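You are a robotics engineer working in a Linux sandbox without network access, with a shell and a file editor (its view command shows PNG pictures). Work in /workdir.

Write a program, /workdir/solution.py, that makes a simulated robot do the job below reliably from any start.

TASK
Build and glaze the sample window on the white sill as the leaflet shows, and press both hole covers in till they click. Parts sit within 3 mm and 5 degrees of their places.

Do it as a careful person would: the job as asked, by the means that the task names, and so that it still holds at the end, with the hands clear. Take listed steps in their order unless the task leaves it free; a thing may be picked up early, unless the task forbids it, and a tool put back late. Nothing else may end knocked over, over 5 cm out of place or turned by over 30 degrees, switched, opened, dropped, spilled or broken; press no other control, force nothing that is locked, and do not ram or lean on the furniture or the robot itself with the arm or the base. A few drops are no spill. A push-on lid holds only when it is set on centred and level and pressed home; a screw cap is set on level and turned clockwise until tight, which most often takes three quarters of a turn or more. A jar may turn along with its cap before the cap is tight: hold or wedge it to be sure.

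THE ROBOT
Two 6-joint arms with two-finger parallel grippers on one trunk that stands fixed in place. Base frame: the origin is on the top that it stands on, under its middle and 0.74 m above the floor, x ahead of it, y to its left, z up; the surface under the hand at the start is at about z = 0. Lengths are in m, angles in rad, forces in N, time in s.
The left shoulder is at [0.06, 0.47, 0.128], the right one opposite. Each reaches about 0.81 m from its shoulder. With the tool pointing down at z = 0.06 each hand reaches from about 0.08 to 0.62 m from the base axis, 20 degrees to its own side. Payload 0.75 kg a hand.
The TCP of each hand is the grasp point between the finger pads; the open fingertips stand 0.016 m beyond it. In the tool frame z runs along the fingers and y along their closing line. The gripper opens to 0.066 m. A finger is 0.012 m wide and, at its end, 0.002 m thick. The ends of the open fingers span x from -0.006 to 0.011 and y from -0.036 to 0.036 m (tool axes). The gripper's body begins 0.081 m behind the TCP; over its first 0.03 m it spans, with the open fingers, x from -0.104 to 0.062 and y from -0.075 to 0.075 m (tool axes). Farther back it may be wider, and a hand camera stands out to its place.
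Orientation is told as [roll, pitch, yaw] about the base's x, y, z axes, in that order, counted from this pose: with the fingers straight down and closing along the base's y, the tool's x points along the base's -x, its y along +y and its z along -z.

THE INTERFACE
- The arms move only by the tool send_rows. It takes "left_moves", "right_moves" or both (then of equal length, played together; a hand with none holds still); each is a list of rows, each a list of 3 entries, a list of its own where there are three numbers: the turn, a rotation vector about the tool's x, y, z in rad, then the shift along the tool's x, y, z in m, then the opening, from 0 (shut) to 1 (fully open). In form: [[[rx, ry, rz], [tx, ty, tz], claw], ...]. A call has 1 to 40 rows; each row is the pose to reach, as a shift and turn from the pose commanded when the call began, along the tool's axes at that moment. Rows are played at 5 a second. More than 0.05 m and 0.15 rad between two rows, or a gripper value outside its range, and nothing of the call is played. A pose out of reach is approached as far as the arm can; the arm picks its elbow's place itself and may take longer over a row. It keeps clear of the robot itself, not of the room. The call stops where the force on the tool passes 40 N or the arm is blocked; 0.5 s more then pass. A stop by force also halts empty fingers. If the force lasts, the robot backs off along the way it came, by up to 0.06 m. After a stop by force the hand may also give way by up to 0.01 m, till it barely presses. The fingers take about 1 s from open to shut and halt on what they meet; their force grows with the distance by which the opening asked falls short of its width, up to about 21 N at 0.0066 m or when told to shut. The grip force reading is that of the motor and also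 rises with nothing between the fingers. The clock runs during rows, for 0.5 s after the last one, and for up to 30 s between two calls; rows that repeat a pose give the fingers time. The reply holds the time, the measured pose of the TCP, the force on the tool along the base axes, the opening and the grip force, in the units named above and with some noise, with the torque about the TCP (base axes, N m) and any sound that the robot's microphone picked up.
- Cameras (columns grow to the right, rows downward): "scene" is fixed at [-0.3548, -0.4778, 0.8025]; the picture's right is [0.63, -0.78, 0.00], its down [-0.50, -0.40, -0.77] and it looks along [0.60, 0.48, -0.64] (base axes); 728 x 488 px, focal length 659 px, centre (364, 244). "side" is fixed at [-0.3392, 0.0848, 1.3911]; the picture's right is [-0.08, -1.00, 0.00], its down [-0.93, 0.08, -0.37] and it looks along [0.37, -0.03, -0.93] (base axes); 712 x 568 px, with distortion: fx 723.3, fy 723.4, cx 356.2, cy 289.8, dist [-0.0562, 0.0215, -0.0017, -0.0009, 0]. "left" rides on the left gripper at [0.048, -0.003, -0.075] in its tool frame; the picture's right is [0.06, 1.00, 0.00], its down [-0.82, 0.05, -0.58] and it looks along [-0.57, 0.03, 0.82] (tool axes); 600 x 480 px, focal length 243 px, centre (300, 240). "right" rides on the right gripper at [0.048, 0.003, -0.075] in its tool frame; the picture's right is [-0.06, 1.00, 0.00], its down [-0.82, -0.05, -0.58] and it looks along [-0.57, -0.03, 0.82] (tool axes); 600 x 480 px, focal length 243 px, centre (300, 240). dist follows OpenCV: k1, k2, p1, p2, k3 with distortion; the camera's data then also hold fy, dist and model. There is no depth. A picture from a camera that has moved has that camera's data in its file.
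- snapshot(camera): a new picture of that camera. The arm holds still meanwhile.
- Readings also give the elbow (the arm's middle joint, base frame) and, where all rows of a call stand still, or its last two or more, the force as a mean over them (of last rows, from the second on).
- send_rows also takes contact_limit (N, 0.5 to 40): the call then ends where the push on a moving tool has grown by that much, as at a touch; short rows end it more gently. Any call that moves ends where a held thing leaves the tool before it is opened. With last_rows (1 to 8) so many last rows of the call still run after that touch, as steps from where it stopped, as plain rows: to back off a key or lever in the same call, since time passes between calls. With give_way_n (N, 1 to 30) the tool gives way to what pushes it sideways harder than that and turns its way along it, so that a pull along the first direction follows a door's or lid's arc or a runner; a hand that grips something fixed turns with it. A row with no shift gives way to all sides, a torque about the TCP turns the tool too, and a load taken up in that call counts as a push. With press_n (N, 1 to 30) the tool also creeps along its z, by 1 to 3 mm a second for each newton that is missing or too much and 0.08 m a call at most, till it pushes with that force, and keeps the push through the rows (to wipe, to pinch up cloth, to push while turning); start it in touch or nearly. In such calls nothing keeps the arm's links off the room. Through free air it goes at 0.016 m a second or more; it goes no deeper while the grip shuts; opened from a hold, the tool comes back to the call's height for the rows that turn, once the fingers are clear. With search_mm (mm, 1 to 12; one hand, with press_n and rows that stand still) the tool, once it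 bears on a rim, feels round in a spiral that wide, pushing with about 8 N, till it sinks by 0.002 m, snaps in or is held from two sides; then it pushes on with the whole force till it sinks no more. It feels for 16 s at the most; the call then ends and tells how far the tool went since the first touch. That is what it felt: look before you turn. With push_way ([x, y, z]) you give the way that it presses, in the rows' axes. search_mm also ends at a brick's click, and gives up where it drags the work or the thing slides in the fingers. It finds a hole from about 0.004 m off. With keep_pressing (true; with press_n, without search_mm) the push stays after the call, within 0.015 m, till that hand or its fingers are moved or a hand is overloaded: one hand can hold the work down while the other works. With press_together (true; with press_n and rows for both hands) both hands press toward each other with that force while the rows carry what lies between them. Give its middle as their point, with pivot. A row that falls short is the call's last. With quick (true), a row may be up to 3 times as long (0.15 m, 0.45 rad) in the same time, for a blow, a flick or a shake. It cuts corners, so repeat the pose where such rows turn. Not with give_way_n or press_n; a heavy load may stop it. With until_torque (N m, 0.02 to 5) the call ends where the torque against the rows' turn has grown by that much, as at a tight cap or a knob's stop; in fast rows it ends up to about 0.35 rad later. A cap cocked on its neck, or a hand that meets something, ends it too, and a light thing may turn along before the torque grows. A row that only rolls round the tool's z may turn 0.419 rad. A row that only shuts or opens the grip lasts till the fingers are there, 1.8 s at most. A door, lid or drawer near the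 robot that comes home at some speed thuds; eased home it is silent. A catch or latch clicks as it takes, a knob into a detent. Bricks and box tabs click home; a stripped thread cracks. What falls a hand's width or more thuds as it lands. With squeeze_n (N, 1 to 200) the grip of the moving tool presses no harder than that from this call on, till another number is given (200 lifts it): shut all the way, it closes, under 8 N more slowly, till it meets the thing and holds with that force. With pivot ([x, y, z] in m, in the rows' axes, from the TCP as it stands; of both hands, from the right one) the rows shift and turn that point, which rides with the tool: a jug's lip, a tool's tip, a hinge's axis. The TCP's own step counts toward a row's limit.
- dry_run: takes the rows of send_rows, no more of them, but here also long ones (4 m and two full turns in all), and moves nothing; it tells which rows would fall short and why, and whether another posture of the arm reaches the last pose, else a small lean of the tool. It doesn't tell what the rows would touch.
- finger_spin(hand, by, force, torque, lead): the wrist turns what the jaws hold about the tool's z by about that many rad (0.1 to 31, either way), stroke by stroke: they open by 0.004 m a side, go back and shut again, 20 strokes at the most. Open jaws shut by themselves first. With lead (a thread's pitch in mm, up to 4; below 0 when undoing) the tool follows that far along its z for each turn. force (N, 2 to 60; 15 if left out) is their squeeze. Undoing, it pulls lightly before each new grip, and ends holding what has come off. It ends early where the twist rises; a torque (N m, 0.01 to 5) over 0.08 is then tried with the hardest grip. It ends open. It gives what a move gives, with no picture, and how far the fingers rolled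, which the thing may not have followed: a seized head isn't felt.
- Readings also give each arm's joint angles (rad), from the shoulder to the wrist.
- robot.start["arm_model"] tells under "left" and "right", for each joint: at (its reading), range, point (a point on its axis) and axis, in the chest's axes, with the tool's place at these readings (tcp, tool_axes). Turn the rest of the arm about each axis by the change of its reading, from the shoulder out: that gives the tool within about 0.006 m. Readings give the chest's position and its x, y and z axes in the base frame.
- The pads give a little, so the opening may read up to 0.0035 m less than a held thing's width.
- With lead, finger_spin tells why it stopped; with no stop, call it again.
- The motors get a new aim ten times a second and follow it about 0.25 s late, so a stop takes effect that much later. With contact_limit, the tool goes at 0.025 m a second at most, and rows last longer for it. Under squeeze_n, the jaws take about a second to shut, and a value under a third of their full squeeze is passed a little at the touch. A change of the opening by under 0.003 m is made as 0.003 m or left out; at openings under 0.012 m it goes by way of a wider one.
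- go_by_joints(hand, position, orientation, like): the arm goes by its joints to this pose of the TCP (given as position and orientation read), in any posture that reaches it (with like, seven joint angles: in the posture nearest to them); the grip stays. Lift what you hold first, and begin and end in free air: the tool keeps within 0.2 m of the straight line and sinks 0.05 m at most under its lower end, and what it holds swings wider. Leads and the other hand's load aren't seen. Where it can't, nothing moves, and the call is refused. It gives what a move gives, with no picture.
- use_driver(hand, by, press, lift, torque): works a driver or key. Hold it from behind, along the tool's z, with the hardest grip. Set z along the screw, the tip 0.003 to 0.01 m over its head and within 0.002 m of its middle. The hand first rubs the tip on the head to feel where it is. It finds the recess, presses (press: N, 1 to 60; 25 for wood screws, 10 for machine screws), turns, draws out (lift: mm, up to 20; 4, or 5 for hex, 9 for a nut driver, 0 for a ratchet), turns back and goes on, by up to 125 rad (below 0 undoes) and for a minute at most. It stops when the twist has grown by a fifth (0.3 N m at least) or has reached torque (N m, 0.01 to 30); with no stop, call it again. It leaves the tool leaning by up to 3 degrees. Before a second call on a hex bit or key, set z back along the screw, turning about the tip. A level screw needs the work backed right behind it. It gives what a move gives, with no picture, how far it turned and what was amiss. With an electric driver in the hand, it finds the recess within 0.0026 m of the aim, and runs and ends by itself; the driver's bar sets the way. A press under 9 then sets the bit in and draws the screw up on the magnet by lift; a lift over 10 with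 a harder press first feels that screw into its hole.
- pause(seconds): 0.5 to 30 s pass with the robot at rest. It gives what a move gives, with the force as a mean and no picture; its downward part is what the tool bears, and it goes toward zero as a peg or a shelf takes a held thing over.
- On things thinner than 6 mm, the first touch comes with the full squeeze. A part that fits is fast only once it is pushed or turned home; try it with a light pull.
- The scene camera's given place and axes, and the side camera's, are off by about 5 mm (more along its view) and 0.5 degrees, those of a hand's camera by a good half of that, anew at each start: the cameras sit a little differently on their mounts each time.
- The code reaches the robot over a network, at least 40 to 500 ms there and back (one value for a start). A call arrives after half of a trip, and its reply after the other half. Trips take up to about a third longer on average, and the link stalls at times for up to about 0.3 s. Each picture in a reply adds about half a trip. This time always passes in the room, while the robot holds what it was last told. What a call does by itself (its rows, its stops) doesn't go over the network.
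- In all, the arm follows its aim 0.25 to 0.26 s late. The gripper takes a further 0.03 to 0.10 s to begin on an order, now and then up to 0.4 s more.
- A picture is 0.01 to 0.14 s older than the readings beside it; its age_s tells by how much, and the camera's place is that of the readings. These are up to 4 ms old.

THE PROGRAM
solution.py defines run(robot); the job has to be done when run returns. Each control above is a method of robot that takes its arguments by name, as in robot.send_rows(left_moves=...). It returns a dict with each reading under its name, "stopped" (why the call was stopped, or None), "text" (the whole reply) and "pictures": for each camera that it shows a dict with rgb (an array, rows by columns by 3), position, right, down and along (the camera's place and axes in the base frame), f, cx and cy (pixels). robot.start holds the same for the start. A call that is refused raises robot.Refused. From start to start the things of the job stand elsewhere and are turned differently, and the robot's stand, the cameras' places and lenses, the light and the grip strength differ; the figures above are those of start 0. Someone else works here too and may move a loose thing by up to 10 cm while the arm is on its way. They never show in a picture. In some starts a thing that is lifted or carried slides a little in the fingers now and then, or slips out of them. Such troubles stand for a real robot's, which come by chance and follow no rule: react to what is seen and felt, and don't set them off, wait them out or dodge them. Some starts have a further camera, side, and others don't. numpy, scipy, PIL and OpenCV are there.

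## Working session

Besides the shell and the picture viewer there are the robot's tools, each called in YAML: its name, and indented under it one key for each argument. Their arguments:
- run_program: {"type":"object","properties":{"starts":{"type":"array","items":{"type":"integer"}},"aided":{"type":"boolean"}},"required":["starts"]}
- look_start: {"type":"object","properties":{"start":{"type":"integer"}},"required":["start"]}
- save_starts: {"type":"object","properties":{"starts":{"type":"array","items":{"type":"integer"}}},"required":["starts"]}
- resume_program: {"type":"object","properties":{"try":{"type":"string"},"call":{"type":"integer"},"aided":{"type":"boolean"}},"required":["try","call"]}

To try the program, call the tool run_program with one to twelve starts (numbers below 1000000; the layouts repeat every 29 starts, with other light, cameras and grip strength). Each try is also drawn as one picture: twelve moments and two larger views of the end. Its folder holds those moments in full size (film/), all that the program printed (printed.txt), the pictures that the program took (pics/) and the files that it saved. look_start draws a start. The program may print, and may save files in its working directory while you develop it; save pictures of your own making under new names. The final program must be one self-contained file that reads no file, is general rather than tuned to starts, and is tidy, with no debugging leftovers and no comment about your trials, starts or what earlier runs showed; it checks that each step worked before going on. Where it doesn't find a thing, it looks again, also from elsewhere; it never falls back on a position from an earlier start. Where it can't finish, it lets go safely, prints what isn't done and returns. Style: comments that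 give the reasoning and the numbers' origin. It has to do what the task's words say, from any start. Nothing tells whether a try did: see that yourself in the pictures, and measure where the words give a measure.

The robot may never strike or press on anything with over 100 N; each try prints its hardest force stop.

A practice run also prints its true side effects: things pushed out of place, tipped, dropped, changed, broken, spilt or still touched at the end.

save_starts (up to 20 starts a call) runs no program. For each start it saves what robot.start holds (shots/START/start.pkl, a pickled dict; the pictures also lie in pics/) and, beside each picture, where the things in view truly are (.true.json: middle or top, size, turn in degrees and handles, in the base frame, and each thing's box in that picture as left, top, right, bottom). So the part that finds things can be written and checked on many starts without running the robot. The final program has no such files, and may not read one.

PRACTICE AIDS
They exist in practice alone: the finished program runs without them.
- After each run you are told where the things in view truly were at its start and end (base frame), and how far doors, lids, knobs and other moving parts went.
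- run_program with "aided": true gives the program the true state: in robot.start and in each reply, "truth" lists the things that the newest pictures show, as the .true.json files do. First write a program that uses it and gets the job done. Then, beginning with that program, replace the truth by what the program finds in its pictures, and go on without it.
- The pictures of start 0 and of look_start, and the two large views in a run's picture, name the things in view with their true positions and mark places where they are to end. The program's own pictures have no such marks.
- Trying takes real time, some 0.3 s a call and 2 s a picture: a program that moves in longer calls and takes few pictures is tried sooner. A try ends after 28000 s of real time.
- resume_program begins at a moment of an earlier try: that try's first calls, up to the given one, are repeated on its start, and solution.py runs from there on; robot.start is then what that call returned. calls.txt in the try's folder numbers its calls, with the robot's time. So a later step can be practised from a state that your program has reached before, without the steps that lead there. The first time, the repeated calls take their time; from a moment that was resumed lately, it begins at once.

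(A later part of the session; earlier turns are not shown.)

View /workdir/v/a.png

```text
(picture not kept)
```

```bash
cd /workdir; cat src/20_shapes.py src/30_vision.py
```

```text
# ---------------------------------------------------------------------------
# Shapes. All sizes are in mm and were measured by fitting these models to
# close pictures from the hand cameras. A shape stands on its own z = 0.
# ---------------------------------------------------------------------------

TABLE, RED, WOOD, BLUE, WHITE, GREY, BLACK, PLAIN, NOT_TABLE = range(9)      # colour classes


def ring(points):
    return [(points[i], points[(i + 1) % len(points)]) for i in range(len(points))]


def rectangle(x0, x1, y0, y1, z):
    return ring([(x0, y0, z), (x1, y0, z), (x1, y1, z), (x0, y1, z)])


def uprights(x0, x1, y0, y1, z0, z1):
    return [((x, y, z0), (x, y, z1)) for x in (x0, x1) for y in (y0, y1)]


def circle(x, y, z, radius, corners=20):
    return [(x + radius * np.cos(a), y + radius * np.sin(a), z)
            for a in np.arange(corners) * 2 * np.pi / corners]


def box(x0, x1, y0, y1, z0, z1):
    return [sorted((x0, x1)), sorted((y0, y1)), sorted((z0, z1))]


def box_edges(x0, x1, y0, y1, z0, z1):
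    return (rectangle(x0, x1, y0, y1, z0) + rectangle(x0, x1, y0, y1, z1)
            + uprights(x0, x1, y0, y1, z0, z1))


def patch(colour, xs, ys, zs):
    """Points that should show in the given colour."""
    return [(x, y, z, colour) for x, y, z in itertools.product(xs, ys, zs)]


class Shape:
    """edges: what the fine fit looks for; solids: boxes that hide edges; marks: coloured
    points for the coarse search; bulk: boxes that the hands keep off; bodies: corner sets of
    round pieces, whose outline depends on the view."""

    def __init__(self, name, edges, solids, marks, bulk=None, bodies=(), spacing=0.009):
        self.name = name
        self.edges = np.array(edges, float).reshape(-1, 2, 3) * MM
        self.solids = np.array(solids, float).reshape(-1, 3, 2) * MM
        self.marks = np.array([m[:3] for m in marks], float) * MM
        self.colours = np.array([m[3] for m in marks], int)
        self.bodies = [np.array(b, float) * MM for b in bodies]
        if bulk is None:
            self.bulk = np.stack([self.solids[..., 0].min(0), self.solids[..., 1].max(0)], -1)[None]
        else:
            self.bulk = np.array(bulk, float) * MM
        self.low, self.high = self.bulk[..., 0].min(0), self.bulk[..., 1].max(0)
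        self.middle = (self.low + self.high) / 2
        self.corners = np.array(list(itertools.product(*zip(self.low, self.high))))
        self.skin = np.vstack([box_skin(b, spacing) for b in self.bulk])


def box_skin(bounds, spacing):
    """Points on the faces of a box, close enough that no finger passes between them."""
    axes = [np.linspace(a, b, int(np.ceil((b - a) / spacing)) + 1) for a, b in bounds]
    points = np.stack(grid(*axes), -1)
    return points[((points == bounds[:, 0]) | (points == bounds[:, 1])).any(1)]


# The sill's frame: x across it, y along it. Heights count from the table.
BOARD_TOP, SILL_TOP = 12.0, 40.2
SOCKET_Y, RECESS_Y = 178.2, (-126.1, -52.05, 52.05, 126.1)
SOCKET_DEPTH, RECESS_DEPTH = 20.0, 5.0


def make_jig():
    """The white sill, clamped on its wooden board."""
    top, rail_top, clamp_top = SILL_TOP, SILL_TOP + 7.9, BOARD_TOP + 11.6
    edges = (rectangle(-45, 45, -215, 215, BOARD_TOP) + rectangle(-18, 18, -190, 190, BOARD_TOP)
             + uprights(-18, 18, -190, 190, BOARD_TOP, top))
    bulk = [box(-45, 45, -215, 215, 0, BOARD_TOP), box(-18, 18, -190, 190, BOARD_TOP, top)]
    solids = list(bulk)
    marks = (patch(WHITE, (-14, 0, 14), (-155, -95, -83, -25, 25, 83, 95, 155), [top])
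             + patch(WOOD, (-40, -27, 27, 40), (-195, -90, -30, 30, 90, 195), [BOARD_TOP])
             + patch(WOOD, (-20, 0, 20), (-209, -200, 200, 209), [BOARD_TOP])
             + patch(TABLE, (-52, 52), range(-200, 201, 50), [0])
             + patch(TABLE, (-30, -10, 10, 30), (-223, 223), [0]))
    for y in (-SOCKET_Y, 0, SOCKET_Y):
        edges += rectangle(-14.2, 14.2, y - 8.2, y + 8.2, top)
    for y in RECESS_Y:
        edges += rectangle(-11.5, 11.5, y - 13.4, y + 13.4, top)
    for end in (-1, 1):
        edges.append(((-18, end * 190, top), (18, end * 190, top)))
        near, far = end * 22.65, end * 155.4
        for side in (-1, 1):
            outer, inner = side * 18, side * 14.65
            rail = (outer, inner, near, far)
            clamp = (outer, side * 37.9, end * 115.9, end * 164.9, BOARD_TOP, clamp_top)
            edges += rectangle(*rail, rail_top) + uprights(*rail, top, rail_top) + box_edges(*clamp)
            edges += [((inner, near, top), (inner, far, top)), ((outer, 0, top), (outer, near, top)),
                      ((outer, far, top), (outer, end * 190, top))]
            solids += [box(*rail, top - 1, rail_top), box(*clamp)]
            bulk += [box(*rail, top, rail_top), box(*clamp)]
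        marks += patch(RED, (-34, -28, -22), end * np.linspace(120, 161, 5), [clamp_top])
    return Shape('sill', edges, solids, marks, bulk)


def make_spigot():
    """16 x 28 x 46, with both ends chamfered."""
    edges = box_edges(-8, 8, -14, 14, 3.3, 42.7)
    for z, shoulder in ((0, 3.3), (46, 42.7)):
        edges += rectangle(-6, 6, -12, 12, z)
        edges += [((8 * i, 14 * j, shoulder), (6 * i, 12 * j, z)) for i in (-1, 1) for j in (-1, 1)]
    solids = [box(-8, 8, -14, 14, 3.3, 42.7), box(-6, 6, -12, 12, 0, 46)]
    return Shape('spigot', edges, solids, patch(GREY, (-5.5, 5.5), (-11, 0, 11), (4, 17, 30, 43)))


def make_block():
    """A setting block: 26 along its groove (x), 22 wide, 18 high."""
    half = [(11, 2), (11, 18), (6.9, 18), (3.75, 11.6), (3.75, 7.7)]
    profile = half + [(-y, z) for y, z in reversed(half)]
    edges = [((-13, y, z), (13, y, z)) for y, z in profile]
    for x in (-13, 13):
        edges += ring([(x, y, z) for y, z in profile])
    solids = [box(-13, 13, -11, 11, 2, 7.7), box(-11, 11, -9, 9, 0, 3)]
    for side in (-1, 1):
        solids += [box(-13, 13, side * 11, side * 6.9, 2, 18), box(-13, 13, side * 11, side * 3.75, 2, 11.6)]
    return Shape('setting block', edges, solids, patch(BLUE, (-11, 0, 11), (-9, 9), (3, 9, 16)))


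POST_HEIGHT = 104.0


def make_post(name, grooves):
    """A tube, 23.8 x 36 outside, with a glazing groove toward each side of x in grooves."""
    h, wall, lip = POST_HEIGHT, 11.9, 20.6
    back = -lip if -1 in grooves else -wall
    edges = rectangle(-8.2, 8.2, -14.2, 14.2, h) + rectangle(-8.2, 8.2, -14.2, 14.2, 0)
    solids = []
    for side in (-1, 1):
        y = side * 18
        edges += ring([(back, y, 0), (lip, y, 0), (lip, y, h), (back, y, h)])
        solids += [box(side * 8.2, side * wall, -18, 18, 0, h), box(-wall, wall, side * 14.2, y, 0, h)]
        if side not in grooves:
            edges += [((side * wall, -18, z), (side * wall, 18, z)) for z in (0, h)]
            continue
        inner, outer = side * wall, side * lip
        edges += [((inner, -6.9, h), (inner, 6.9, h)), ((inner, -3.8, 0), (inner, 3.8, 0))]
        for s in (-1, 1):
            face = [(s * 18, h), (s * 6.9, h), (s * 3.8, h - 6), (s * 3.8, 0), (s * 18, 0)]
            edges += ring([(outer, *p) for p in face])[:-1]
            edges += [((inner, *p), (outer, *p)) for p in face[1:4]]
            solids += [box(side * 8.2, outer, s * 6.9, s * 18, 0, h),
                       box(side * 8.2, outer, s * 3.8, s * 18, 0, h - 6)]
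    marks = patch(PLAIN, (back + 3, lip - 3), (-15, 15), np.linspace(4, h - 3, 7))
    return Shape(name, edges, solids, marks)


PANE_HALF, PANE_HEIGHT = 75.4, 98.0


def make_pane(name):
    size = (-PANE_HALF, PANE_HALF, -2.75, 2.75, 0, PANE_HEIGHT)
    return Shape(name, box_edges(*size), [box(*size)], patch(BLUE, range(-70, 71, 20), [0], (40, 65, 93)))


RAIL_TOP, RAIL_SHOULDER, HOLE_X = 37.0, 15.0, 178.0


def make_rail():
    size = (-190, 190, -18, 18, RAIL_SHOULDER, RAIL_TOP)
    edges = rectangle(*size[:4], RAIL_TOP) + uprights(*size)
    solids = [box(*size)]
    for x in (-SOCKET_Y, 0, SOCKET_Y):
        peg = (x - 8, x + 8, -14, 14, 5, RAIL_SHOULDER)
        edges += uprights(*peg) + rectangle(*peg[:5]) + rectangle(x - 5, x + 5, -11, 11, 0)
        solids += [box(*peg), box(x - 5, x + 5, -11, 11, 0, 5)]
    for end in (-1, 1):
        edges += ring(circle(end * HOLE_X, 0, RAIL_TOP, 6.35, 12))
        edges.append(((end * 190, -18, RAIL_SHOULDER), (end * 190, 18, RAIL_SHOULDER)))
        for side in (-18, 18):
            lip = [(0, RAIL_SHOULDER), (23, RAIL_SHOULDER), (23, 7), (155, 7), (155, RAIL_SHOULDER),
                   (190, RAIL_SHOULDER)]
            edges += ring([(end * x, side, z) for x, z in lip])[:-1]
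            solids.append(box(end * 23, end * 155, side, side * 0.22, 7, RAIL_SHOULDER + 1))
    marks = (patch(WHITE, np.linspace(-160, 160, 9), (-14, 14), [RAIL_TOP])
             + patch(WHITE, (-186, 186), (-14, -10, 10, 14), [RAIL_TOP])
             + patch(TABLE, (-198, 198), (-12, 0, 12), [RAIL_TOP]))
    return Shape('head rail', edges, solids, marks)


COVER_STEM, COVER_TOP = 8.0, 16.0


def make_cover():
    head = circle(0, 0, COVER_TOP, 9.6) + circle(0, 0, 15, 10.5) + circle(0, 0, COVER_STEM, 10.5)
    stem = circle(0, 0, COVER_STEM, 6.1) + circle(0, 0, 3, 6.1) + circle(0, 0, 0, 5.3)
    return Shape('hole cover', [], [box(-7, 7, -7, 7, 9, 15)], patch(BLACK, (-6, 0, 6), (-6, 0, 6), (9, 15)),
                 [box(-10.5, 10.5, -10.5, 10.5, 0, COVER_TOP)], [head, stem])


RACK_SLOT_X, RACK_FLOOR = 30.0, 6.0


def make_rack():
    """The wooden block whose two slots run along y."""
    size = (-50, 50, -60, 60, 0, 30)
    # The panes tint most of the wood, so the outline on the table has to tell where it is.
    marks = (patch(WOOD, (-44, 0, 44), (-45, 0, 45), [28]) + patch(NOT_TABLE, (-46, -12, 12, 46), (-56, 56), [2])
             + patch(NOT_TABLE, (-46, 46), (-20, 20), [2])
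             + patch(TABLE, (-55, 55), (-50, 0, 50), [0]) + patch(TABLE, (-12, 0, 12), (-65, 65), [0]))
    return Shape('rack', box_edges(*size), [box(*size)], marks)


def make_tray():
    """The small wooden plate with two holes. It takes no part in the job, but is in the way."""
    size = (-16, 16, -50, 50, 0, 8)
    return Shape('tray', box_edges(*size), [box(*size)], patch(WOOD, (-12, 12), range(-45, 46, 18), [8]))


def make_leaflet():
    """A card, 420 wide and 265 high, that leans back by 30 degrees from its foot at x = 0."""
    lean = np.tan(30 * DEG)
    edges = ring([(0, -210, 2), (0, 210, 2), (265 * lean, 210, 265), (265 * lean, -210, 265)])
    marks = patch(TABLE, [-8], range(-200, 201, 40), [0])
    for z in (6, 30, 60, 100, 150, 200, 255):
        marks += patch(WHITE, [z * lean], (-204, -70, 70, 204), [z]) + patch(TABLE, [z * lean], (-218, 218), [z])
    steps = [box(z * lean, 193, -210, 210, z, z + 13.25) for z in np.arange(20) * 13.25]
    return Shape('leaflet', edges, [box(160, 193, -210, 210, 0, 3)], marks, steps, spacing=0.03)


def make_stand():
    """The robot's own trunk and the feet of its arms, in the base frame."""
    bulk = [box(-55, 55, -40, 40, 0, 90), box(-40, 40, -55, 55, 0, 90)]
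    bulk += [box(-0.3 * z - 45, -0.3 * z + 40, -40, 40, z, z + 70) for z in range(90, 500, 70)]
    for y in (-470, 470):
        bulk += [box(-140, 160, y - 45, y + 45, 0, 13), box(-10, 130, y - 75, y + 75, 0, 13),
                 box(15, 105, y - 100, y + 100, 0, 13), box(-130, 120, y - 30, y + 30, 0, 160),
                 box(-130, 105, y - 48, y + 48, 0, 160), box(30, 90, y - 60, y + 60, 0, 160)]
    return Shape('trunk', [], bulk, [], bulk, spacing=0.02)


JIG, SPIGOT, BLOCK, RAIL, COVER = make_jig(), make_spigot(), make_block(), make_rail(), make_cover()
STILE, MULLION = make_post('stile', [1]), make_post('mullion', [-1, 1])
PANES = GREEN_PANE, BLUE_PANE = make_pane('green pane'), make_pane('blue pane')
RACK, TRAY, LEAFLET, STAND = make_rack(), make_tray(), make_leaflet(), make_stand()


def joined(parts):
    """One shape of several (shape, pose) that stand square to one another."""
    def moved(name):
        return np.vstack([np.sort(apply(pose, getattr(shape, name).transpose(0, 2, 1)), 1).transpose(0, 2, 1)
                          for shape, pose in parts]) / MM

    edges = np.vstack([apply(pose, shape.edges) for shape, pose in parts]) / MM
    return Shape('window', edges, moved('solids'), [], moved('bulk'))


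# ---------------------------------------------------------------------------
# Pictures
# ---------------------------------------------------------------------------

# Corners of a finger's outline in the tool frame, y counted outward from the pad: the tip's
# near and far corner, a point up the inner edge and one up the outer edge.
FINGER_CORNERS = np.array([[8.21, 0.65, 16.62], [-1.17, -0.07, 14.73],
                           [-24.62, 6.47, -50.0], [16.47, 19.38, -25.0]]) * MM
TABLE_POINTS = np.stack(grid(np.arange(-0.05, 0.6, 0.015), np.arange(-0.5, 0.55, 0.015), [0]), 1)
TABLE_COLOUR = np.array([0.42, 0.17, 4.7])      # its log ratios and brightness without a cast


def finger_corners(gap, side):
    return (FINGER_CORNERS + [0, gap / 2, 0]) * [1, side, 1]


def ramp(value, zero, one):
    return np.clip((value - zero) / (one - zero), 0, 1)


def given_pose(picture):
    axes = np.array([picture['right'], picture['down'], picture['along']], float).T
    pose = shift(*picture['position'])
    pose[:3, :3] = Rotation.from_matrix(axes).as_matrix()
    return pose


class View:
    """One picture, as a pinhole camera would have taken it."""

    def __init__(self, picture, arm=None):
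        self.rgb = np.ascontiguousarray(picture['rgb'], np.uint8)
        self.focal = picture['f']
        self.centre = np.array([picture['cx'], picture['cy']]) - 0.5    # pixel i spans i .. i + 1
        if picture.get('dist') is not None:
            lens = np.array([[self.focal, 0, self.centre[0]], [0, self.focal, self.centre[1]], [0, 0, 1]])
            self.rgb = cv2.undistort(self.rgb, lens, np.asarray(picture['dist'], float))
        self.size = np.array(self.rgb.shape[1::-1])
        self.given = given_pose(picture)
        self.arm = arm
        self.blockers = []      # what blocks this picture alone, as (shape, pose)
        self.free = np.pad(np.ones(self.size[::-1] - 8, bool), 4)       # pixels that show the room
        if arm is not None:
            self.joints, self.gap = arm.joints_for_camera(self.given), arm.gap
            self.mask_fingers()

    @property
    def pose(self):
        """Where the camera was, by the arm's present calibration."""
        if self.arm is None:
            return self.given
        return forward(self.arm.shoulder, self.joints + self.arm.offsets) @ self.arm.mount

    def project(self, points):
        """Pixels for points in the camera's frame."""
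        return points[..., :2] / np.maximum(points[..., 2:], 1e-3) * self.focal + self.centre

    def pixels(self, points):
        """Rows, columns and whether the picture shows the room there."""
        uv = np.clip(self.project(points), 0, self.size - 1).round().astype(int)
        rows, columns = uv[..., 1], uv[..., 0]
        return rows, columns, self.free[rows, columns] & (points[..., 2] > 0.02)

    def mask_fingers(self):
        mask = np.pad(np.zeros(self.size[::-1] - 2, np.uint8), 1, constant_values=1)
        for side in (-1, 1):
            near, far, inner, outer = finger_corners(self.gap, side)
            outline = [outer + [0, side * 0.15, 0], outer, near, far, inner]
            uv = self.project(apply(inverse(self.arm.mount), outline))
            uv[-1] = uv[-2] + (uv[-1] - uv[-2]) * 2     # the inner edge runs on out of the picture
            cv2.fillPoly(mask, [np.vstack([uv, [uv[0, 0], uv[-1, 1]]]).round().astype(np.int32)], 1)
        mask[-25:] = 1      # the gripper's body may show along the lower border
        self.free = cv2.dilate(mask, np.ones((7, 7), np.uint8)) == 0

    def tone(self):
        """Near-logarithmic brightness, so that edges count alike in light and shade."""
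        return np.log(self.rgb.astype(np.float32) + 25) * 100

    def classes(self):
        """How well each pixel fits each colour class, 0 to 255.

        Colours are log ratios to the green table, which takes out the camera's cast: neutral
        grey then reads -0.40 (green over red) and -0.21 (green over blue), and the table
        scatters by a fifth of that."""
        light = np.log(cv2.GaussianBlur(self.rgb.astype(np.float32), (0, 0), 0.7) + 4)
        colour = np.stack([light[..., 1] - light[..., 0], light[..., 1] - light[..., 2], light[..., 1]], -1)
        rows, columns, seen = self.pixels(apply(inverse(self.pose), TABLE_POINTS))
        samples = colour[rows[seen], columns[seen]]
        samples = samples[(np.abs(samples - TABLE_COLOUR) < [0.22, 0.2, 1.0]).all(1)]
        table = np.median(samples, 0) if len(samples) > 25 else TABLE_COLOUR
        green, yellow, bright = np.moveaxis(colour - table.astype(np.float32), -1, 0)
        greyness = -(0.40 * green + 0.21 * yellow) / 0.204
        tint = 0.886 * yellow - 0.465 * green       # across that line: toward red, or below 0 toward blue
        plain = ramp(greyness, 0.25, 0.45) * ramp(greyness, 1.6, 1.3) * ramp(np.abs(tint - 0.03), 0.2, 0.13)
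        maps = [None] * 9
        maps[TABLE] = ramp(greyness, 0.4, 0.22) * ramp(np.abs(tint), 0.16, 0.1)
        maps[RED] = ramp(green, -0.9, -1.1)
        maps[WOOD] = ramp(green, -0.42, -0.52) * ramp(green, -1.1, -0.9) * ramp(yellow, -0.02, 0.08)
        maps[BLUE] = ramp(yellow, -0.3, -0.44) * ramp(green, -0.32, -0.17)
        maps[WHITE] = plain * ramp(bright, -0.3, 0.1)
        maps[GREY] = plain * ramp(bright, -1.3, -1.0)
        maps[BLACK] = plain * ramp(bright, 0.0, -0.3)
        maps[PLAIN], maps[NOT_TABLE] = plain, 1 - maps[TABLE]
        return (np.array(maps) * 255).astype(np.uint8)


def hidden(points, eye, boxes, shrink=0.15 * MM):
    """Whether the line from each point to the eye passes through one of the boxes."""
    way = eye - points
    way = np.where(np.abs(way) < 1e-9, 1e-9, way)[:, None]
    a = (boxes[None, :, :, 0] + shrink - points[:, None]) / way
    b = (boxes[None, :, :, 1] - shrink - points[:, None]) / way
    enter, leave = np.minimum(a, b).max(2), np.maximum(a, b).min(2)
    return ((leave > enter) & (leave > 0) & (enter < 1)).any(1)


def blocked(points, eye, blockers):
    """Whether other things, given as (shape, pose), stand between the points and the eye."""
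    out = np.zeros(len(points), bool)
    for shape, pose in blockers:
        back = inverse(pose)
        out |= hidden(apply(back, points), apply(back, eye), shape.bulk, -0.5 * MM)
    return out


def colour_score(view, shape, poses, keep=slice(None)):
    """For poses in the camera's frame: the share of marks in the right colour less the share
    in a wrong one. Marks that can't be seen count for nothing."""
    rows, columns, seen = view.pixels(apply(poses, shape.marks[keep]))
    return (seen * (view.classes[shape.colours[keep], rows, columns] / 127.5 - 1)).mean(-1)


def climb(score, start, spread, rounds=7, count=250):
    """Maximise a rough score by sampling ever closer round the best tenth of the samples."""
    random = np.random.default_rng(0)
    middle, spread = np.array(start, float), np.array(spread, float)
    for _ in range(rounds):
        tries = middle + spread * random.standard_normal((count, len(middle)))
        tries[0] = middle
        best = tries[np.argsort(-score(tries))[:count // 10]]
        middle, spread = best.mean(0), 0.75 * best.std(0) + 0.25 * spread
    return middle, float(score(middle[None])[0])


# ---------------------------------------------------------------------------
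# Fitting a shape's edges to pictures
# ---------------------------------------------------------------------------

def outline_edges(view, shape, pose):
    """The shape's own edges, and the outlines that its round pieces have in this view."""
    edges, earlier = [shape.edges], []
    for body in shape.bodies:
        uv = view.project(apply(pose, body)).astype(np.float32)
        hull = cv2.convexHull(uv, returnPoints=False)[:, 0]
        pairs = np.stack([hull, np.roll(hull, -1)], 1)
        keep = [all(cv2.pointPolygonTest(other, tuple(map(float, uv[pair].mean(0))), True) < -0.5
                    for other in earlier) for pair in pairs]
        edges.append(body[pairs[keep]])
        earlier.append(uv[hull])
    return np.concatenate(edges)


def edge_samples(view, camera, shape, pose, blockers=(), spacing=4.0):
    """Visible points on the shape's edges, with their pixels and the edges' normals there."""
    seen_as = inverse(camera) @ pose
    edges = outline_edges(view, shape, seen_as)
    way = edges[:, 1] - edges[:, 0]
    ends = [np.clip(view.project(apply(seen_as, edges[:, i])), -300, 900) for i in (0, 1)]
    counts = np.maximum((norm(ends[1] - ends[0]) / spacing).round().astype(int), 1)
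    edge = np.repeat(np.arange(len(edges)), counts)
    along = (np.arange(len(edge)) - np.repeat(np.cumsum(counts) - counts, counts) + 0.5) / counts[edge]
    points, way = edges[edge, 0] + along[:, None] * way[edge], way[edge]
    keep = view.pixels(apply(seen_as, points))[2]
    points, way = points[keep], way[keep]
    keep = ~hidden(points, inverse(seen_as)[:3, 3], shape.solids)
    points, way = points[keep], way[keep]
    keep = ~blocked(apply(pose, points), camera[:3, 3], [*blockers, *view.blockers])
    points, way = points[keep], way[keep]
    uv = view.project(apply(seen_as, points))
    step = view.project(apply(seen_as, points + 1e-3 * way)) - uv
    return points, uv, np.stack([-step[:, 1], step[:, 0]], 1) / (norm(step)[:, None] + 1e-12)


def cross_sections(tone, uv, normals, reach):
    """The picture's slope across each edge, in half pixels from -reach to reach."""
    steps = np.arange(-reach - 1, reach + 1.01, 0.5)
    tangents = normals[:, ::-1] * [1, -1]
    section = 0
    for aside in (-1.5, -0.5, 0.5, 1.5):
        at = (uv[:, None] + steps[:, None] * normals[:, None] + aside * tangents[:, None]).astype(np.float32)
        section = section + cv2.remap(tone, at[..., 0], at[..., 1], cv2.INTER_CUBIC,
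                                      borderMode=cv2.BORDER_REPLICATE) / 4
    return steps[1:-1], section[:, 2:] - section[:, :-2]


def best_peak(steps, slope, reach):
    """Offset and strength of the strongest slope, with nearer ones preferred."""
    inner = slope[:, 1:-1]
    peak = (inner >= slope[:, :-2]) & (inner > slope[:, 2:]) & (inner > 3)      # 3: above the grain
    merit = np.where(peak, np.sqrt(np.abs(inner)) * np.exp(-0.5 * (steps[1:-1] / (0.7 * reach)) ** 2), 0)
    i, j = np.arange(len(slope)), merit.argmax(1) + 1
    a, b, c = slope[i, j - 1], slope[i, j], slope[i, j + 1]
    offset = steps[j] + np.clip(0.25 * (a - c) / np.minimum(a - 2 * b + c, -1e-6), -0.5, 0.5)
    return offset, np.where(merit.max(1) > 0, b, 0)


def twist_jacobian(view, frame, points, normals):
    """Pixels along the normals for a twist about frame (its pose in the camera's frame)."""
    depth = points[:, 2:]
    pull = np.hstack([normals / depth, -(normals * points[:, :2]).sum(1)[:, None] / depth ** 2]) * view.focal
    return np.hstack([pull @ frame[:3, :3], np.cross(points - frame[:3, 3], pull) @ frame[:3, :3]])


class Fit:
    """pose; information about a twist in the fit's frame; hits: for each picture, how well each
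    of the edges' samples was found there (0 to 1)."""

    def __init__(self, pose, information, hits):
        self.pose, self.information = pose, information
        counts, found = np.array([[len(some), some.sum()] for some in hits]).reshape(-1, 2).T
        # A near picture that shows a part end on must not outvote one that shows it from the side.
        votes = np.minimum(counts, 60)
        self.support = (votes * found / counts).sum() / max(votes.sum(), 1)
        self.found = found.sum()
        self.merit = self.support * min(self.found / 14, 1)     # a few samples prove nothing
        self.gain = self.found - 0.35 * counts.sum()            # beyond what chance would find
        self.worth = self.gain * self.merit                     # for poses that show unlike outlines


def fit_edges(shape, pose, sights, frame, sigma, reaches=(6, 4, 3, 2), blockers=()):
    """Move the pose till the shape's edges lie on the pictures' edges.

    sights are (view, camera pose). The pose is expected to be right to sigma, as a twist about
    frame. Each round searches reach pixels to both sides of every edge."""
    prior = np.diag(1 / np.asarray(sigma, float) ** 2)
    held, twist = inverse(frame) @ pose, np.zeros(6)
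    for reach in reaches:
        matches = []
        for view, camera in sights:
            points, uv, normals = edge_samples(view, camera, shape, pose, blockers)
            if len(points):
                steps, slope = cross_sections(view.tone, uv, normals, reach)
                offset, strength = best_peak(steps, np.sqrt((slope ** 2).mean(2)), reach)
                matches.append((view, inverse(camera), points, uv + offset[:, None] * normals, normals, strength))
        if not matches:
            return Fit(pose, np.zeros((6, 6)), [])
        strength = np.concatenate([m[5] for m in matches])
        for _ in range(4):
            moved = frame @ shift(*twist[:3])
            jacobian, misses = [], []
            for view, back, points, goal, normals, _ in matches:
                seen = apply(back @ pose, points)
                jacobian.append(twist_jacobian(view, back @ moved, seen, normals))
                misses.append(((view.project(seen) - goal) * normals).sum(1))
            jacobian, misses = np.vstack(jacobian), np.concatenate(misses)
            # Neighbouring samples err alike, so each counts as if it were good to reach / 2 pixels.
            weight = np.minimum(strength / 12, 1) / (1 + (4 * misses / reach) ** 2) * (2 / reach) ** 2
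            information = jacobian.T @ (jacobian * weight[:, None])
            twist = twist - np.linalg.solve(information + prior, jacobian.T @ (weight * misses) + prior @ twist)
            pose = frame @ from_twist(twist) @ held
    hits = np.minimum(strength / 8, 1) * np.exp(-0.5 * (misses / 0.7) ** 2)
    return Fit(pose, information, np.split(hits, np.cumsum([len(m[2]) for m in matches[:-1]], dtype=int)))


def best_fit(fits, enough=1.0):
    return best_of(fits, lambda fit: fit.merit, enough)[0]


def fit_mount(view, mount):
    """The camera's true place on the hand, from where the dark, open fingers show."""
    edges = []
    for side in (-1, 1):
        near, far, inner, outer = finger_corners(view.gap, side)
        # Each edge runs so that its normal points away from the finger.
        edges += [pair[::side] for pair in ((near, far), (far, inner), (outer, near))]
    points = np.vstack([np.linspace(a, b, int(norm(b - a) / MM) + 2)[1:-1] for a, b in edges])
    ways = np.vstack([np.tile(b - a, (int(norm(b - a) / MM), 1)) for a, b in edges])
    tone = view.tone.mean(2)
    # For the wide search the brightness is capped, which leaves the fingers' outline as the
    # only strong edge.
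    capped = np.minimum(tone, np.median(tone[~view.free]) + 55)
    prior = np.diag(1 / np.array([2.5 * MM] * 3 + [0.004] * 3) ** 2)    # the stated mounting errors
    twist = np.zeros(6)
    for reach in (20, 14, 10, 6, 4, 3, 2, 2):
        back = from_twist(twist) @ inverse(mount)
        uv = view.project(apply(back, points))
        step = view.project(apply(back, points + 1e-3 * ways)) - uv
        normals = np.stack([-step[:, 1], step[:, 0]], 1) / norm(step)[:, None]
        sections = cross_sections(capped if reach > 3 else tone, uv, normals, reach)
        offset, strength = best_peak(*sections, 10 * reach)
        strength = strength * ((uv > 3) & (uv < view.size - 4)).all(1)
        goal = uv + offset[:, None] * normals
        for _ in range(3):
            seen = apply(from_twist(twist) @ inverse(mount), points)
            misses = ((view.project(seen) - goal) * normals).sum(1)
            jacobian = twist_jacobian(view, np.eye(4), seen, normals)
            weight = np.minimum(strength / 12, 1) / (1 + (4 * misses / reach) ** 2) * (2 / reach) ** 2
            information = jacobian.T @ (jacobian * weight[:, None])
            twist = twist - np.linalg.solve(information + prior, jacobian.T @ (weight * misses) + prior @ twist)
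    hits = (strength > 6) & (np.abs(misses) < 0.7)
    return Fit(mount @ inverse(from_twist(twist)), information / 10 + prior, [hits])
```

```bash
cd /workdir; cat src/65_find.py; cat sv.py; cat g1.py; ls /tmp/*.pkl | head -80; cat dev.py
```

```text
# ---------------------------------------------------------------------------
# Finding loose parts in several pictures at once
# ---------------------------------------------------------------------------

def grounded(shape, pose):
    """The pose raised or lowered till the shape stands on the table."""
    outline = np.vstack(shape.bodies) if shape.bodies else shape.corners
    return shift(z=-apply(pose, outline)[:, 2].min()) @ pose


def resting(shape, axis=0, angle=0):
    """The shape tipped by angle (degrees) and set on the table, its middle over the origin."""
    return grounded(shape, turn(axis, angle * DEG) @ shift(*-shape.middle))


# How each part can come to rest, upright first. A cover on its side leans on its stem.
RESTS = {shape: [resting(shape)] + [resting(shape, *tip) for tip in tips] for shape, tips in {
    SPIGOT: [(0, 90), (1, 90)],
    BLOCK: [(0, 90), (1, 90), (0, 180)],
    STILE: [(0, 90), (0, -90), (1, 90), (1, -90), (0, 180)],
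    MULLION: [(0, 90), (1, 90), (0, 180)],
    RAIL: [(0, 90), (0, 180)],
    COVER: [(0, 180), (0, 90), (0, 57)],
    GREEN_PANE: [], BLUE_PANE: [], RACK: [], TRAY: []}.items()}
# How many of an upright part's quarter turns have to be told apart.
QUARTERS = {SPIGOT: 2, BLOCK: 2, MULLION: 2, RAIL: 1, COVER: 1, BLUE_PANE: 1, RACK: 2, TRAY: 1}
CUBE_TURNS = from_twist(np.pad(Rotation.create_group('O').as_rotvec(), ((0, 0), (3, 0))))
CLEAR_FIT, FAINT_FIT = 0.56, 0.42   # a true fit finds 0.55 to 0.9 of its edges, a false one about 0.35
FOOT_RADIUS = 0.115


def resting_fit(shape, pose, sights, slack, reaches, blockers):
    """Fit a part that rests on something level: it may shift by slack, and turn about the upright."""
    frame = shift(*apply(pose, shape.middle))
    return fit_edges(shape, pose, sights, frame, [slack, slack, MM, 0.005, 0.005, 0.1], reaches, blockers)


def turned_fit(shape, pose, sights, blockers):
    """The best fit of the part's quarter turns, which its colours can't tell apart. If none is
    clear, places round about and the turns between are tried too."""
    def best(at, turns, steps):
        middle = shift(*apply(at, shape.middle))
        starts = [flat_pose(0, 0, yaw_of(at)) @ shift(*step) @ flat_pose(0, 0, -yaw_of(at))
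                  @ middle @ turn(2, angle) @ inverse(middle) @ at for angle in turns for step in steps]
        return max((resting_fit(shape, start, sights, 4 * MM, (7, 5, 3, 2, 2), blockers) for start in starts),
                   key=lambda fit: fit.gain)

    quarters = np.arange(QUARTERS.get(shape, 4) if pose[2, 2] > 0.9 else 4) * np.pi / 2
    around = max(0.005, 0.12 * norm(shape.high - shape.middle)) * np.vstack([np.eye(2), -np.eye(2)])
    fit = best(pose, quarters, [(0, 0)])
    if 0.15 < fit.support < 0.65:
        fit = max(fit, best(pose, np.r_[quarters - 0.5, quarters + 0.5], [(0, 0)]), best(pose, quarters, around),
                  key=lambda f: f.gain)
    for _ in range(3 if fit.support > 0.25 else 0):
        moved = best(fit.pose, [0], around)
        if moved.gain < fit.gain + 0.03 * fit.found:
            break
        fit = moved
    return fit


class Finder:
    """Colours tell where a part may be; its edges then tell whether it is, and how it is turned."""

    def __init__(self, room, views):
        self.room, self.views = room, views
        self.backs = [inverse(view.pose) for view in views]
        self.unexplained = [view.free.astype(np.uint8) for view in views]
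        for shape, pose in room.blockers():
            self.explain(shape, pose)
        # Whatever rests on the table hides it, 8 mm up, from every side.
        xs, ys = np.arange(-0.12, 0.72, 0.005), np.arange(-0.72, 0.72, 0.005)
        cells = np.stack(grid(xs, ys, [0.008]), 1)
        table = self.score(cells[:, None], TABLE).reshape(len(xs), len(ys))
        # The outermost lines of cells that show mostly something else lie beyond the table's edges.
        lines = [table.sum(axis) >= 0 for axis in (1, 0)]
        lines = [line & (np.abs(table).sum(axis) > 3) for line, axis in zip(lines, (1, 0))]
        inside = np.outer(*[(np.cumsum(line) > 1) & (np.cumsum(line[::-1])[::-1] > 1) for line in lines])
        self.cells = cells[(inside & (table < -0.15)).ravel(), :2]

    def explain(self, shape, pose):
        """Take a known thing's pixels out of the search."""
        for bounds in shape.bulk:
            points = apply(pose, box_skin(bounds, 0.04))
            for view, back, mask in zip(self.views, self.backs, self.unexplained):
                seen = apply(back, points)
                if seen[:, 2].max() > 0.02:
                    outline = cv2.convexHull(view.project(seen[seen[:, 2] > 0.02]).round().astype(np.int32))
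                    cv2.fillConvexPoly(mask, outline, 0)
                    cv2.polylines(mask, [outline], True, 0, 3)

    def score(self, marks, colours):
        """For sets of marks (sets x marks x 3): from 1 if many pictures show them in their colours,
        over 0 if none shows them, to -1. Beyond 0.6 m a part is too few pixels to tell."""
        votes, voters = 0.0, 0.7
        for view, back, mask in zip(self.views, self.backs, self.unexplained):
            points = apply(back, marks.reshape(-1, 3)).reshape(marks.shape)
            rows, columns, seen = view.pixels(points)
            seen = seen * mask[rows, columns] * (points[..., 2] < 0.6)
            votes = votes + (seen * (view.classes[colours, rows, columns] / 127.5 - 1)).mean(-1)
            voters = voters + seen.mean(-1)
        return votes / voters

    def candidates(self, shape, rest, count):
        """Up to count (x, y, yaw) whose colours fit, the best first and apart from one another."""
        marks = apply(rest, shape.marks)
        radius = norm(marks[:, :2]).max()
        taken = self.room.obstacles()
        cells = self.cells[cKDTree(taken[taken[:, 2] < 0.03, :2]).query(self.cells)[0] > 0.009]
        for arm in self.room.arms:
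            cells = cells[norm(cells - arm.shoulder[:2]) > FOOT_RADIUS]
        if radius > 0.04:
            cells = cells[(np.round(cells / 0.005) % 2 == 0).all(1)]

        def score(tries):
            return self.score(apply(flat_pose(*tries.T), marks), shape.colours)

        yaws = np.linspace(0, np.pi, int(np.clip(radius / 0.005, 2, 30)), endpoint=False)
        tries = np.c_[np.repeat(cells, len(yaws), 0), np.tile(yaws, len(cells))]
        scores = np.concatenate([score(part) for part in np.array_split(tries, len(tries) // 1000 + 1)])
        for _ in range(4 * count):
            if count == 0 or not (scores > -0.1).any():
                return
            best = tries[scores.argmax()]
            scores[norm(tries[:, :2] - best[:2]) < np.clip(radius, 0.018, 0.04)] = -1
            # Parts found since the first scoring may have explained this candidate away.
            best, merit = climb(score, best, [0.003, 0.003, yaws[1] / 2], rounds=4, count=60)
            if merit > 0.1:
                count -= 1
                yield best

    def sights(self, point):
        """The nearest few pictures that show point clear of known things."""
        sights = []
        for view, back, mask in zip(self.views, self.backs, self.unexplained):
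            seen = apply(back, point + 0.008 * np.vstack([np.eye(3), -np.eye(3)]))
            rows, columns, shown = view.pixels(seen)
            share = (shown * (1 + mask[rows, columns])).mean() / 2
            if share > 0.45:
                sights.append((norm(seen[0]) / share, view))
        return [(view, view.pose) for _, view in sorted(sights, key=lambda sight: sight[0])[:4]]

    def find(self, things, upright=True):
        """Give these things, which look alike, their poses as far as the pictures show them.
        A clear fit of an upright part is taken at once; others only if no better one turns up."""
        shapes = list(dict.fromkeys(thing.shape for thing in things))
        kinds = [(shapes, 0)] + [([s], rest) for s in shapes for rest in range(1, len(RESTS[s])) if not upright]
        taken, faint = [], []

        def gain(thing, fits):
            return fits[thing.shape].gain if thing.shape in fits else -1e3

        def accept(fits):
            shape = max(fits, key=lambda s: fits[s].gain)
            if len(taken) == len(things) or fits[shape].merit < FAINT_FIT:
                return
            if self.room.is_free(shape, fits[shape].pose):
                taken.append(fits)
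                self.explain(shape, fits[shape].pose)
                # From one side the mullion looks like a stile, so the best share-out decides.
                order = max(itertools.permutations(things), key=lambda order: sum(map(gain, order, taken)))
                for thing, own in itertools.zip_longest(order, taken):
                    thing.pose = own[thing.shape].pose if own and thing.shape in own else None

        for alike, rest in kinds:
            for place in self.candidates(alike[0], RESTS[alike[0]][rest], 2 * len(things) + 4 * upright):
                sights = self.sights(apply(flat_pose(*place) @ RESTS[alike[0]][rest], alike[0].middle))
                fits = {shape: turned_fit(shape, flat_pose(*place) @ RESTS[shape][rest], sights, self.room.blockers())
                        for shape in alike}
                if upright and max(fit.merit for fit in fits.values()) > CLEAR_FIT:
                    accept(fits)
                else:
                    faint.append(fits)
                if len(taken) == len(things):
                    return
        for fits in sorted(faint, key=lambda some: -max(fit.worth for fit in some.values())):
            accept(fits)

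    def tumbled_fits(self, shape, near, colour):
        """Fits of a part that lies on or against something known, at any height and any way round."""
        marks, blockers = shape.marks[shape.colours != TABLE] - shape.middle, self.room.blockers()
        radius, thickness = norm(shape.high - shape.middle), (shape.high - shape.low).min()
        step, star = thickness / 3, np.vstack([np.eye(3), -np.eye(3)])
        around = np.arange(-0.21, 0.21, step)
        cells = np.stack(grid(around + near[0], around + near[1], np.arange(0.008, 0.2, step)), 1)
        cells = cells[cKDTree(self.room.obstacles()).query(cells, distance_upper_bound=radius + step)[0] < 1]
        for other, pose in blockers:
            cells = cells[box_distance(apply(inverse(pose), cells)[:, None], other.bulk) > -2 * MM]
        # The part's colour within its thickness, but not beyond its length as a shadow would have it.
        blobs = (self.score(cells[:, None] + 0.3 * thickness * star, colour)
                 - 0.5 * self.score(cells[:, None] + 1.3 * radius * star, colour))
        cells, turns = cells[np.argsort(-blobs)[:120]], Rotation.random(300, random_state=0).as_rotvec()
        tries = np.c_[np.repeat(cells, len(turns), 0), np.tile(turns, (len(cells), 1))]

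        def score(some):
            return self.score(apply(from_twist(some), marks), colour)

        scores = np.concatenate([score(some) for some in np.array_split(tries, 36)])
        for _ in range(200 if len(tries) else 0):
            first = tries[scores.argmax()]
            scores[(norm(tries[:, :3] - first[:3]) < thickness) & (tries[:, 3] == first[3])] = -1
            best, merit = climb(score, first, [step / 2] * 3 + [0.1] * 3, rounds=3, count=60)
            if merit > 0.1:
                yield fit_edges(shape, from_twist(best) @ shift(*-shape.middle), self.sights(best[:3]),
                                shift(*best[:3]), [4 * MM] * 3 + [0.2] * 3, (9, 7, 5, 3, 2, 2), blockers)

    def find_fallen(self, thing):
        """Give a lost part its pose, if it fits clearly better off the table's level than it did on it."""
        shape, flat, least = thing.shape, thing.pose, 0
        if flat is not None:
            fit = resting_fit(shape, flat, self.sights(thing.middle()), MM, (3, 2), self.room.blockers(thing))
            if fit.merit > 0.7:
                return
            least = 1.2 * fit.worth
        # A dark or blue part shows against the white and the wooden things, so their pixels count again.
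        thing.pose, self.unexplained = None, [view.free.astype(np.uint8) for view in self.views]
        for other, pose in self.room.blockers():
            if shape in (STILE, MULLION, RAIL) or other in (STAND, SPIGOT, BLOCK, COVER, BLUE_PANE):
                self.explain(other, pose)
        fits = self.tumbled_fits(shape, thing.last_seen, {SPIGOT: BLACK, RAIL: PLAIN}.get(shape, shape.colours[0]))
        fit, worth = best_of(fits, lambda some: some.worth)
        thing.pose = fit.pose if worth > least and fit.merit > CLEAR_FIT else flat

    def find_panes(self, panes, rack):
        """A pane stands in one of the rack's slots. The green one hardly shows against the table,
        so the colours only tell which slot holds the blue one."""
        slots = rack.pose @ shift(np.array([-1, 1]) * RACK_SLOT_X * MM, 0, RACK_FLOOR * MM) @ turn(2, np.pi / 2)
        blue = self.score(apply(slots, BLUE_PANE.marks), BLUE).argmax()
        for pane in panes:
            slot = slots[blue if pane.shape is BLUE_PANE else 1 - blue]
            sights = self.sights(apply(slot, [0, 0, 0.08]))
            fit = best_fit(fit_edges(pane.shape, slot @ shift(along * MM), sights, slot,
                                     [6 * MM, 2 * MM, MM, 0.02, 0.005, 0.02], (5, 4, 3, 2, 2), [(RACK, rack.pose)])
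                           for along in (0, -8, 8, -16, 16))
            if fit.merit > 0.38:
                pane.pose = fit.pose
        for pane in panes:
            if pane.pose is not None:
                self.explain(pane.shape, pane.pose)
# replay a run's survey and keep its views
import sys,dev; dev.build()
import full
from full import *
for run in sys.argv[1:]:
    robot=dev.Replay('/workdir/runs/'+run); job=Job(robot); s=job.survey
    def stop(): raise dev.End('ok')
    s.refit_leaflet=stop
    try: s.run()
    except (dev.End,Trouble) as e: print(run,e,len(s.views))
    del s.refit_leaflet
    dev.save(s,'/workdir/runs/%s/survey.pkl'%run,full)
# detection on saved surveys
import dev; dev.build()
import full,tr,sys,time,glob
from full import *
def compare(s,k,T=None):
    T=T or dev.truth(full,tr.things(k%29)); out=[]; bad=0; D=[]
    for t in s.parts:
        if t.pose is None: out.append(t.shape.name[:5]+' MISSING'); bad+=1; continue
        c=[p for sh,p in T if sh is t.shape]
        if not c: out.append(t.shape.name[:5]+' ?'); continue
        p=min(c,key=lambda p:norm(p[:2,3]-t.pose[:2,3])); d=(apply(t.pose,t.shape.middle)-apply(p,t.shape.middle))*1e3; per=360 if t.shape is STILE else 180
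        y=0 if t.shape is COVER else ((yaw_of(t.pose)-yaw_of(p))/DEG+per/2)%per-per/2
        w=norm(d)>8 or abs(y)>8; bad+=w; D.append(d)
        if w or norm(d)>4: out.append('%s %.0f,%.0f/%.0f%s'%(t.shape.name[:3],*d[:2],y,'!!' if w else ''))
    return bad,' '.join(out),'med',np.median(D,0).round(1)
if __name__=='__main__':
  tf=full.turned_fit
  def c(shape,pose,*a,**k):
    r=tf(shape,pose,*a,**k)
    if V: print('   ',shape.name,(apply(r.pose,shape.middle)[:2]*1e3).round(),'sup %.2f found %.0f gain %.0f'%(r.support,r.found,r.gain))
    return r
  full.turned_fit=c; V='-v' in sys.argv
  for f in [a for a in sys.argv[1:] if a!='-v']:
    k=int(f.split('start')[1]); o=dev.restore(f'runs/{f}/survey.pkl',None,full); room=o.room; room.things=room.things[:1]
    s=Survey(room); s.jig.pose=o.jig.pose; s.leaflet.pose=o.leaflet.pose; s.views=o.views; s.refit_leaflet(); t=time.time(); s.search(o.views)
    L=[t_ for t_ in tr.things(k%29) if t_['name']=='leaflet'][0]
    print(k,'%.0fs'%(time.time()-t),*compare(s,k),'leaf',((apply(s.leaflet.pose,[.0965,0,0])[:2]-L['centre'][:2])*1e3).round(),'tray',None if s.tray.pose is None else s.tray.pose[:2,3],flush=True)
/tmp/l3_030_start16.pkl
/tmp/l3_030_start17.pkl
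/tmp/l3_030_start18.pkl
/tmp/l3_030_start5.pkl
/tmp/q1_031_start19.pkl
/tmp/q1_031_start20.pkl
/tmp/q1_031_start21.pkl
/tmp/q1_031_start22.pkl
/tmp/q1_031_start23.pkl
/tmp/q1_031_start24.pkl
/tmp/q1_031_start25.pkl
/tmp/q1_031_start26.pkl
import glob, os, pickle, signal, time, sys, numpy as np, cv2
np.set_printoptions(precision=2,suppress=True,linewidth=200)
def source(upto='99'):
    return ''.join(open(f).read() for f in sorted(glob.glob('/workdir/src/*.py')) if os.path.basename(f)[:2]<=upto)
def load(g,upto='99'):
    for f in sorted(glob.glob('/workdir/src/*.py')):
        if os.path.basename(f)[:2]<=upto: exec(compile(open(f).read(),f,'exec'),g)
class Refused(Exception): pass
class Still:
    Refused=Refused
    def __init__(s,start): s.start=start
def draw(g,view,camera,shape,pose,im=None,sc=1,col=(255,0,255),blockers=()):
    if im is None: im=cv2.resize(view.rgb[...,::-1],None,fx=sc,fy=sc,interpolation=cv2.INTER_CUBIC)
    _,uv,_=g['edge_samples'](view,camera,shape,pose,blockers,spacing=2.5/sc); q=((uv+.5)*sc-.5).round().astype(int); im[q[:,1],q[:,0]]=col
    return im
def build(upto='99'):
    open('/workdir/full.py','w').write(source(upto))
def pack(r):
    r=dict(r)
    if r.get('pictures'): r['pictures']={k:{**c,'rgb':cv2.imencode('.png',np.asarray(c['rgb']),[cv2.IMWRITE_PNG_COMPRESSION,1])[1]} for k,c in r['pictures'].items()}
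    return r
def unpack(r):
    r=dict(r)
    if r.get('pictures'): r['pictures']={k:{**c,'rgb':cv2.imdecode(c['rgb'],1)} for k,c in r['pictures'].items()}
    return r
def alarm(*a): raise End('dev alarm')
class Logged:
    def __init__(s,robot,n=0,limit=400,seconds=900):
        s.limit=limit; s.seconds=seconds; s.t0=time.time(); signal.signal(signal.SIGALRM,alarm); signal.alarm(int(seconds+900)); s.r=robot; s.start=robot.start; s.Refused=robot.Refused; s.f=open('log.pkl','wb'); s.n=n; s.put('start',{},robot.start); s.truth=robot.start.get('truth')
    def put(s,name,k,r): pickle.dump((name,k,pack(r)),s.f); s.f.flush()
    def __getattr__(s,name):
        if name.startswith('_'): raise AttributeError(name)
        def f(**k):
            s.n+=1
            if s.n>s.limit or time.time()-s.t0>s.seconds: raise End('dev limit: %d calls, %.0f s'%(s.n,time.time()-s.t0))
            try: r=getattr(s.r,name)(**k)
            except s.Refused as e: s.put(name,k,{'refused':str(e)}); raise
            s.put(name,k,r)
            if name=='snapshot': s.truth=r.get('truth')
            return r
        return f
def rundir(run): return glob.glob('/workdir/runs/%03d_*'%run)[0] if isinstance(run,int) else run
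def readlog(run):
    out=[]; f=open(rundir(run)+'/log.pkl','rb')
    while True:
        try: out.append(pickle.load(f))
        except EOFError: return out
class End(BaseException): pass
class Replay:
    Refused=Refused
    def __init__(s,run,n=0,stop=None):
        s.L=readlog(run); s.start=unpack(s.L[0][2]); s.n=n; s.stop=stop; s.truth=s.start.get('truth')
    def __getattr__(s,name):
        if name.startswith('_'): raise AttributeError(name)
        def f(**k):
            s.n+=1
            if s.n>=len(s.L) or s.n==s.stop: raise End('end of log at %d'%s.n)
            nm,kk,r=s.L[s.n]
            if nm!=name or set(k)!=set(kk): raise End('diverged at %d: %s %s for %s %s'%(s.n,name,list(k),nm,list(kk)))
            if 'refused' in r: raise Refused(r['refused'])
            if name=='snapshot': s.truth=r.get('truth')
            return unpack(r)
        return f
def save(obj,path,mod):
    class P(pickle.Pickler):
        def persistent_id(s,o):
            if isinstance(o,(Logged,Replay,Still)): return 'robot'
            if isinstance(o,mod.Shape): return 'shape:'+o.name
        def reducer_override(s,o):
            if isinstance(o,mod.View): [vars(o).pop(k,0) for k in('classes','tone','_classes')]
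            return NotImplemented
    with open(path,'wb') as f: P(f).dump(obj)
def restore(path,robot,mod):
    shapes={v.name:v for v in vars(mod).values() if isinstance(v,mod.Shape)}
    class U(pickle.Unpickler):
        def persistent_load(s,p): return robot if p=='robot' else shapes[p[6:]]
    return U(open(path,'rb')).load()
def stub(module):
    build(); open('/workdir/solution.py','w').write("import sys\nsys.path.insert(0,'/workdir')\nfrom %s import run\n"%module)
NAMES={'frame spigot':'SPIGOT','white window stile':'STILE','white window mullion':'MULLION','blue setting block':'BLOCK','green tinted pane':'GREEN_PANE','blue tinted pane':'BLUE_PANE','white head rail':'RAIL','black hole cover':'COVER'}
def truth(mod,things):
    out=[]
    for t in things:
        if t['name'] in NAMES:
            sh=getattr(mod,NAMES[t['name']]); out.append((sh,mod.shift(*t['centre'])@mod.turn(2,t['yaw']*mod.DEG)@mod.shift(*-sh.middle)))
    return out
```

```bash
cd /workdir; export OMP_NUM_THREADS=1; ls runs/*/survey.pkl | wc -l; ls runs/*/survey.pkl | tr '\n' ' '; echo; timeout 300 python sv.py 037_start9 && timeout 200 python g1.py -v 037_start9 | grep -E "stile|mullion|med"; df -h /workdir | tail -1
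```

```text
8
runs/028_start0/survey.pkl runs/028_start10/survey.pkl runs/028_start13/survey.pkl runs/028_start14/survey.pkl runs/028_start15/survey.pkl runs/028_start2/survey.pkl runs/028_start5/survey.pkl runs/028_start8/survey.pkl 
037_start9 ok 26
    stile [377. 201.] sup 0.79 found 578 gain 324
    mullion [382. 202.] sup 0.61 found 457 gain 189
    stile [410.  14.] sup 0.82 found 370 gain 215
    mullion [414.  13.] sup 0.48 found 289 gain 69
    stile [ 329. -278.] sup 0.78 found 361 gain 199
    mullion [ 333. -277.] sup 0.60 found 305 gain 128
9 9s 2 spi -6,2/0 spi -6,3/-0 spi -5,3/1 set -6,2/-0 set -7,2/0 set -5,2/0 set -5,1/-0 sti -38,189/-160!! sti -5,2/-0 mul -55,-477/5!! gre -6,2/-0 blu -6,1/-0 hea -6,2/0 hol -6,1/0 hol -6,2/0 med [-5.7  1.9  1. ] leaf [-7.  2.] tray [ 0.16 -0.25]
/dev/vda        252G   13G   69G  16% /
```

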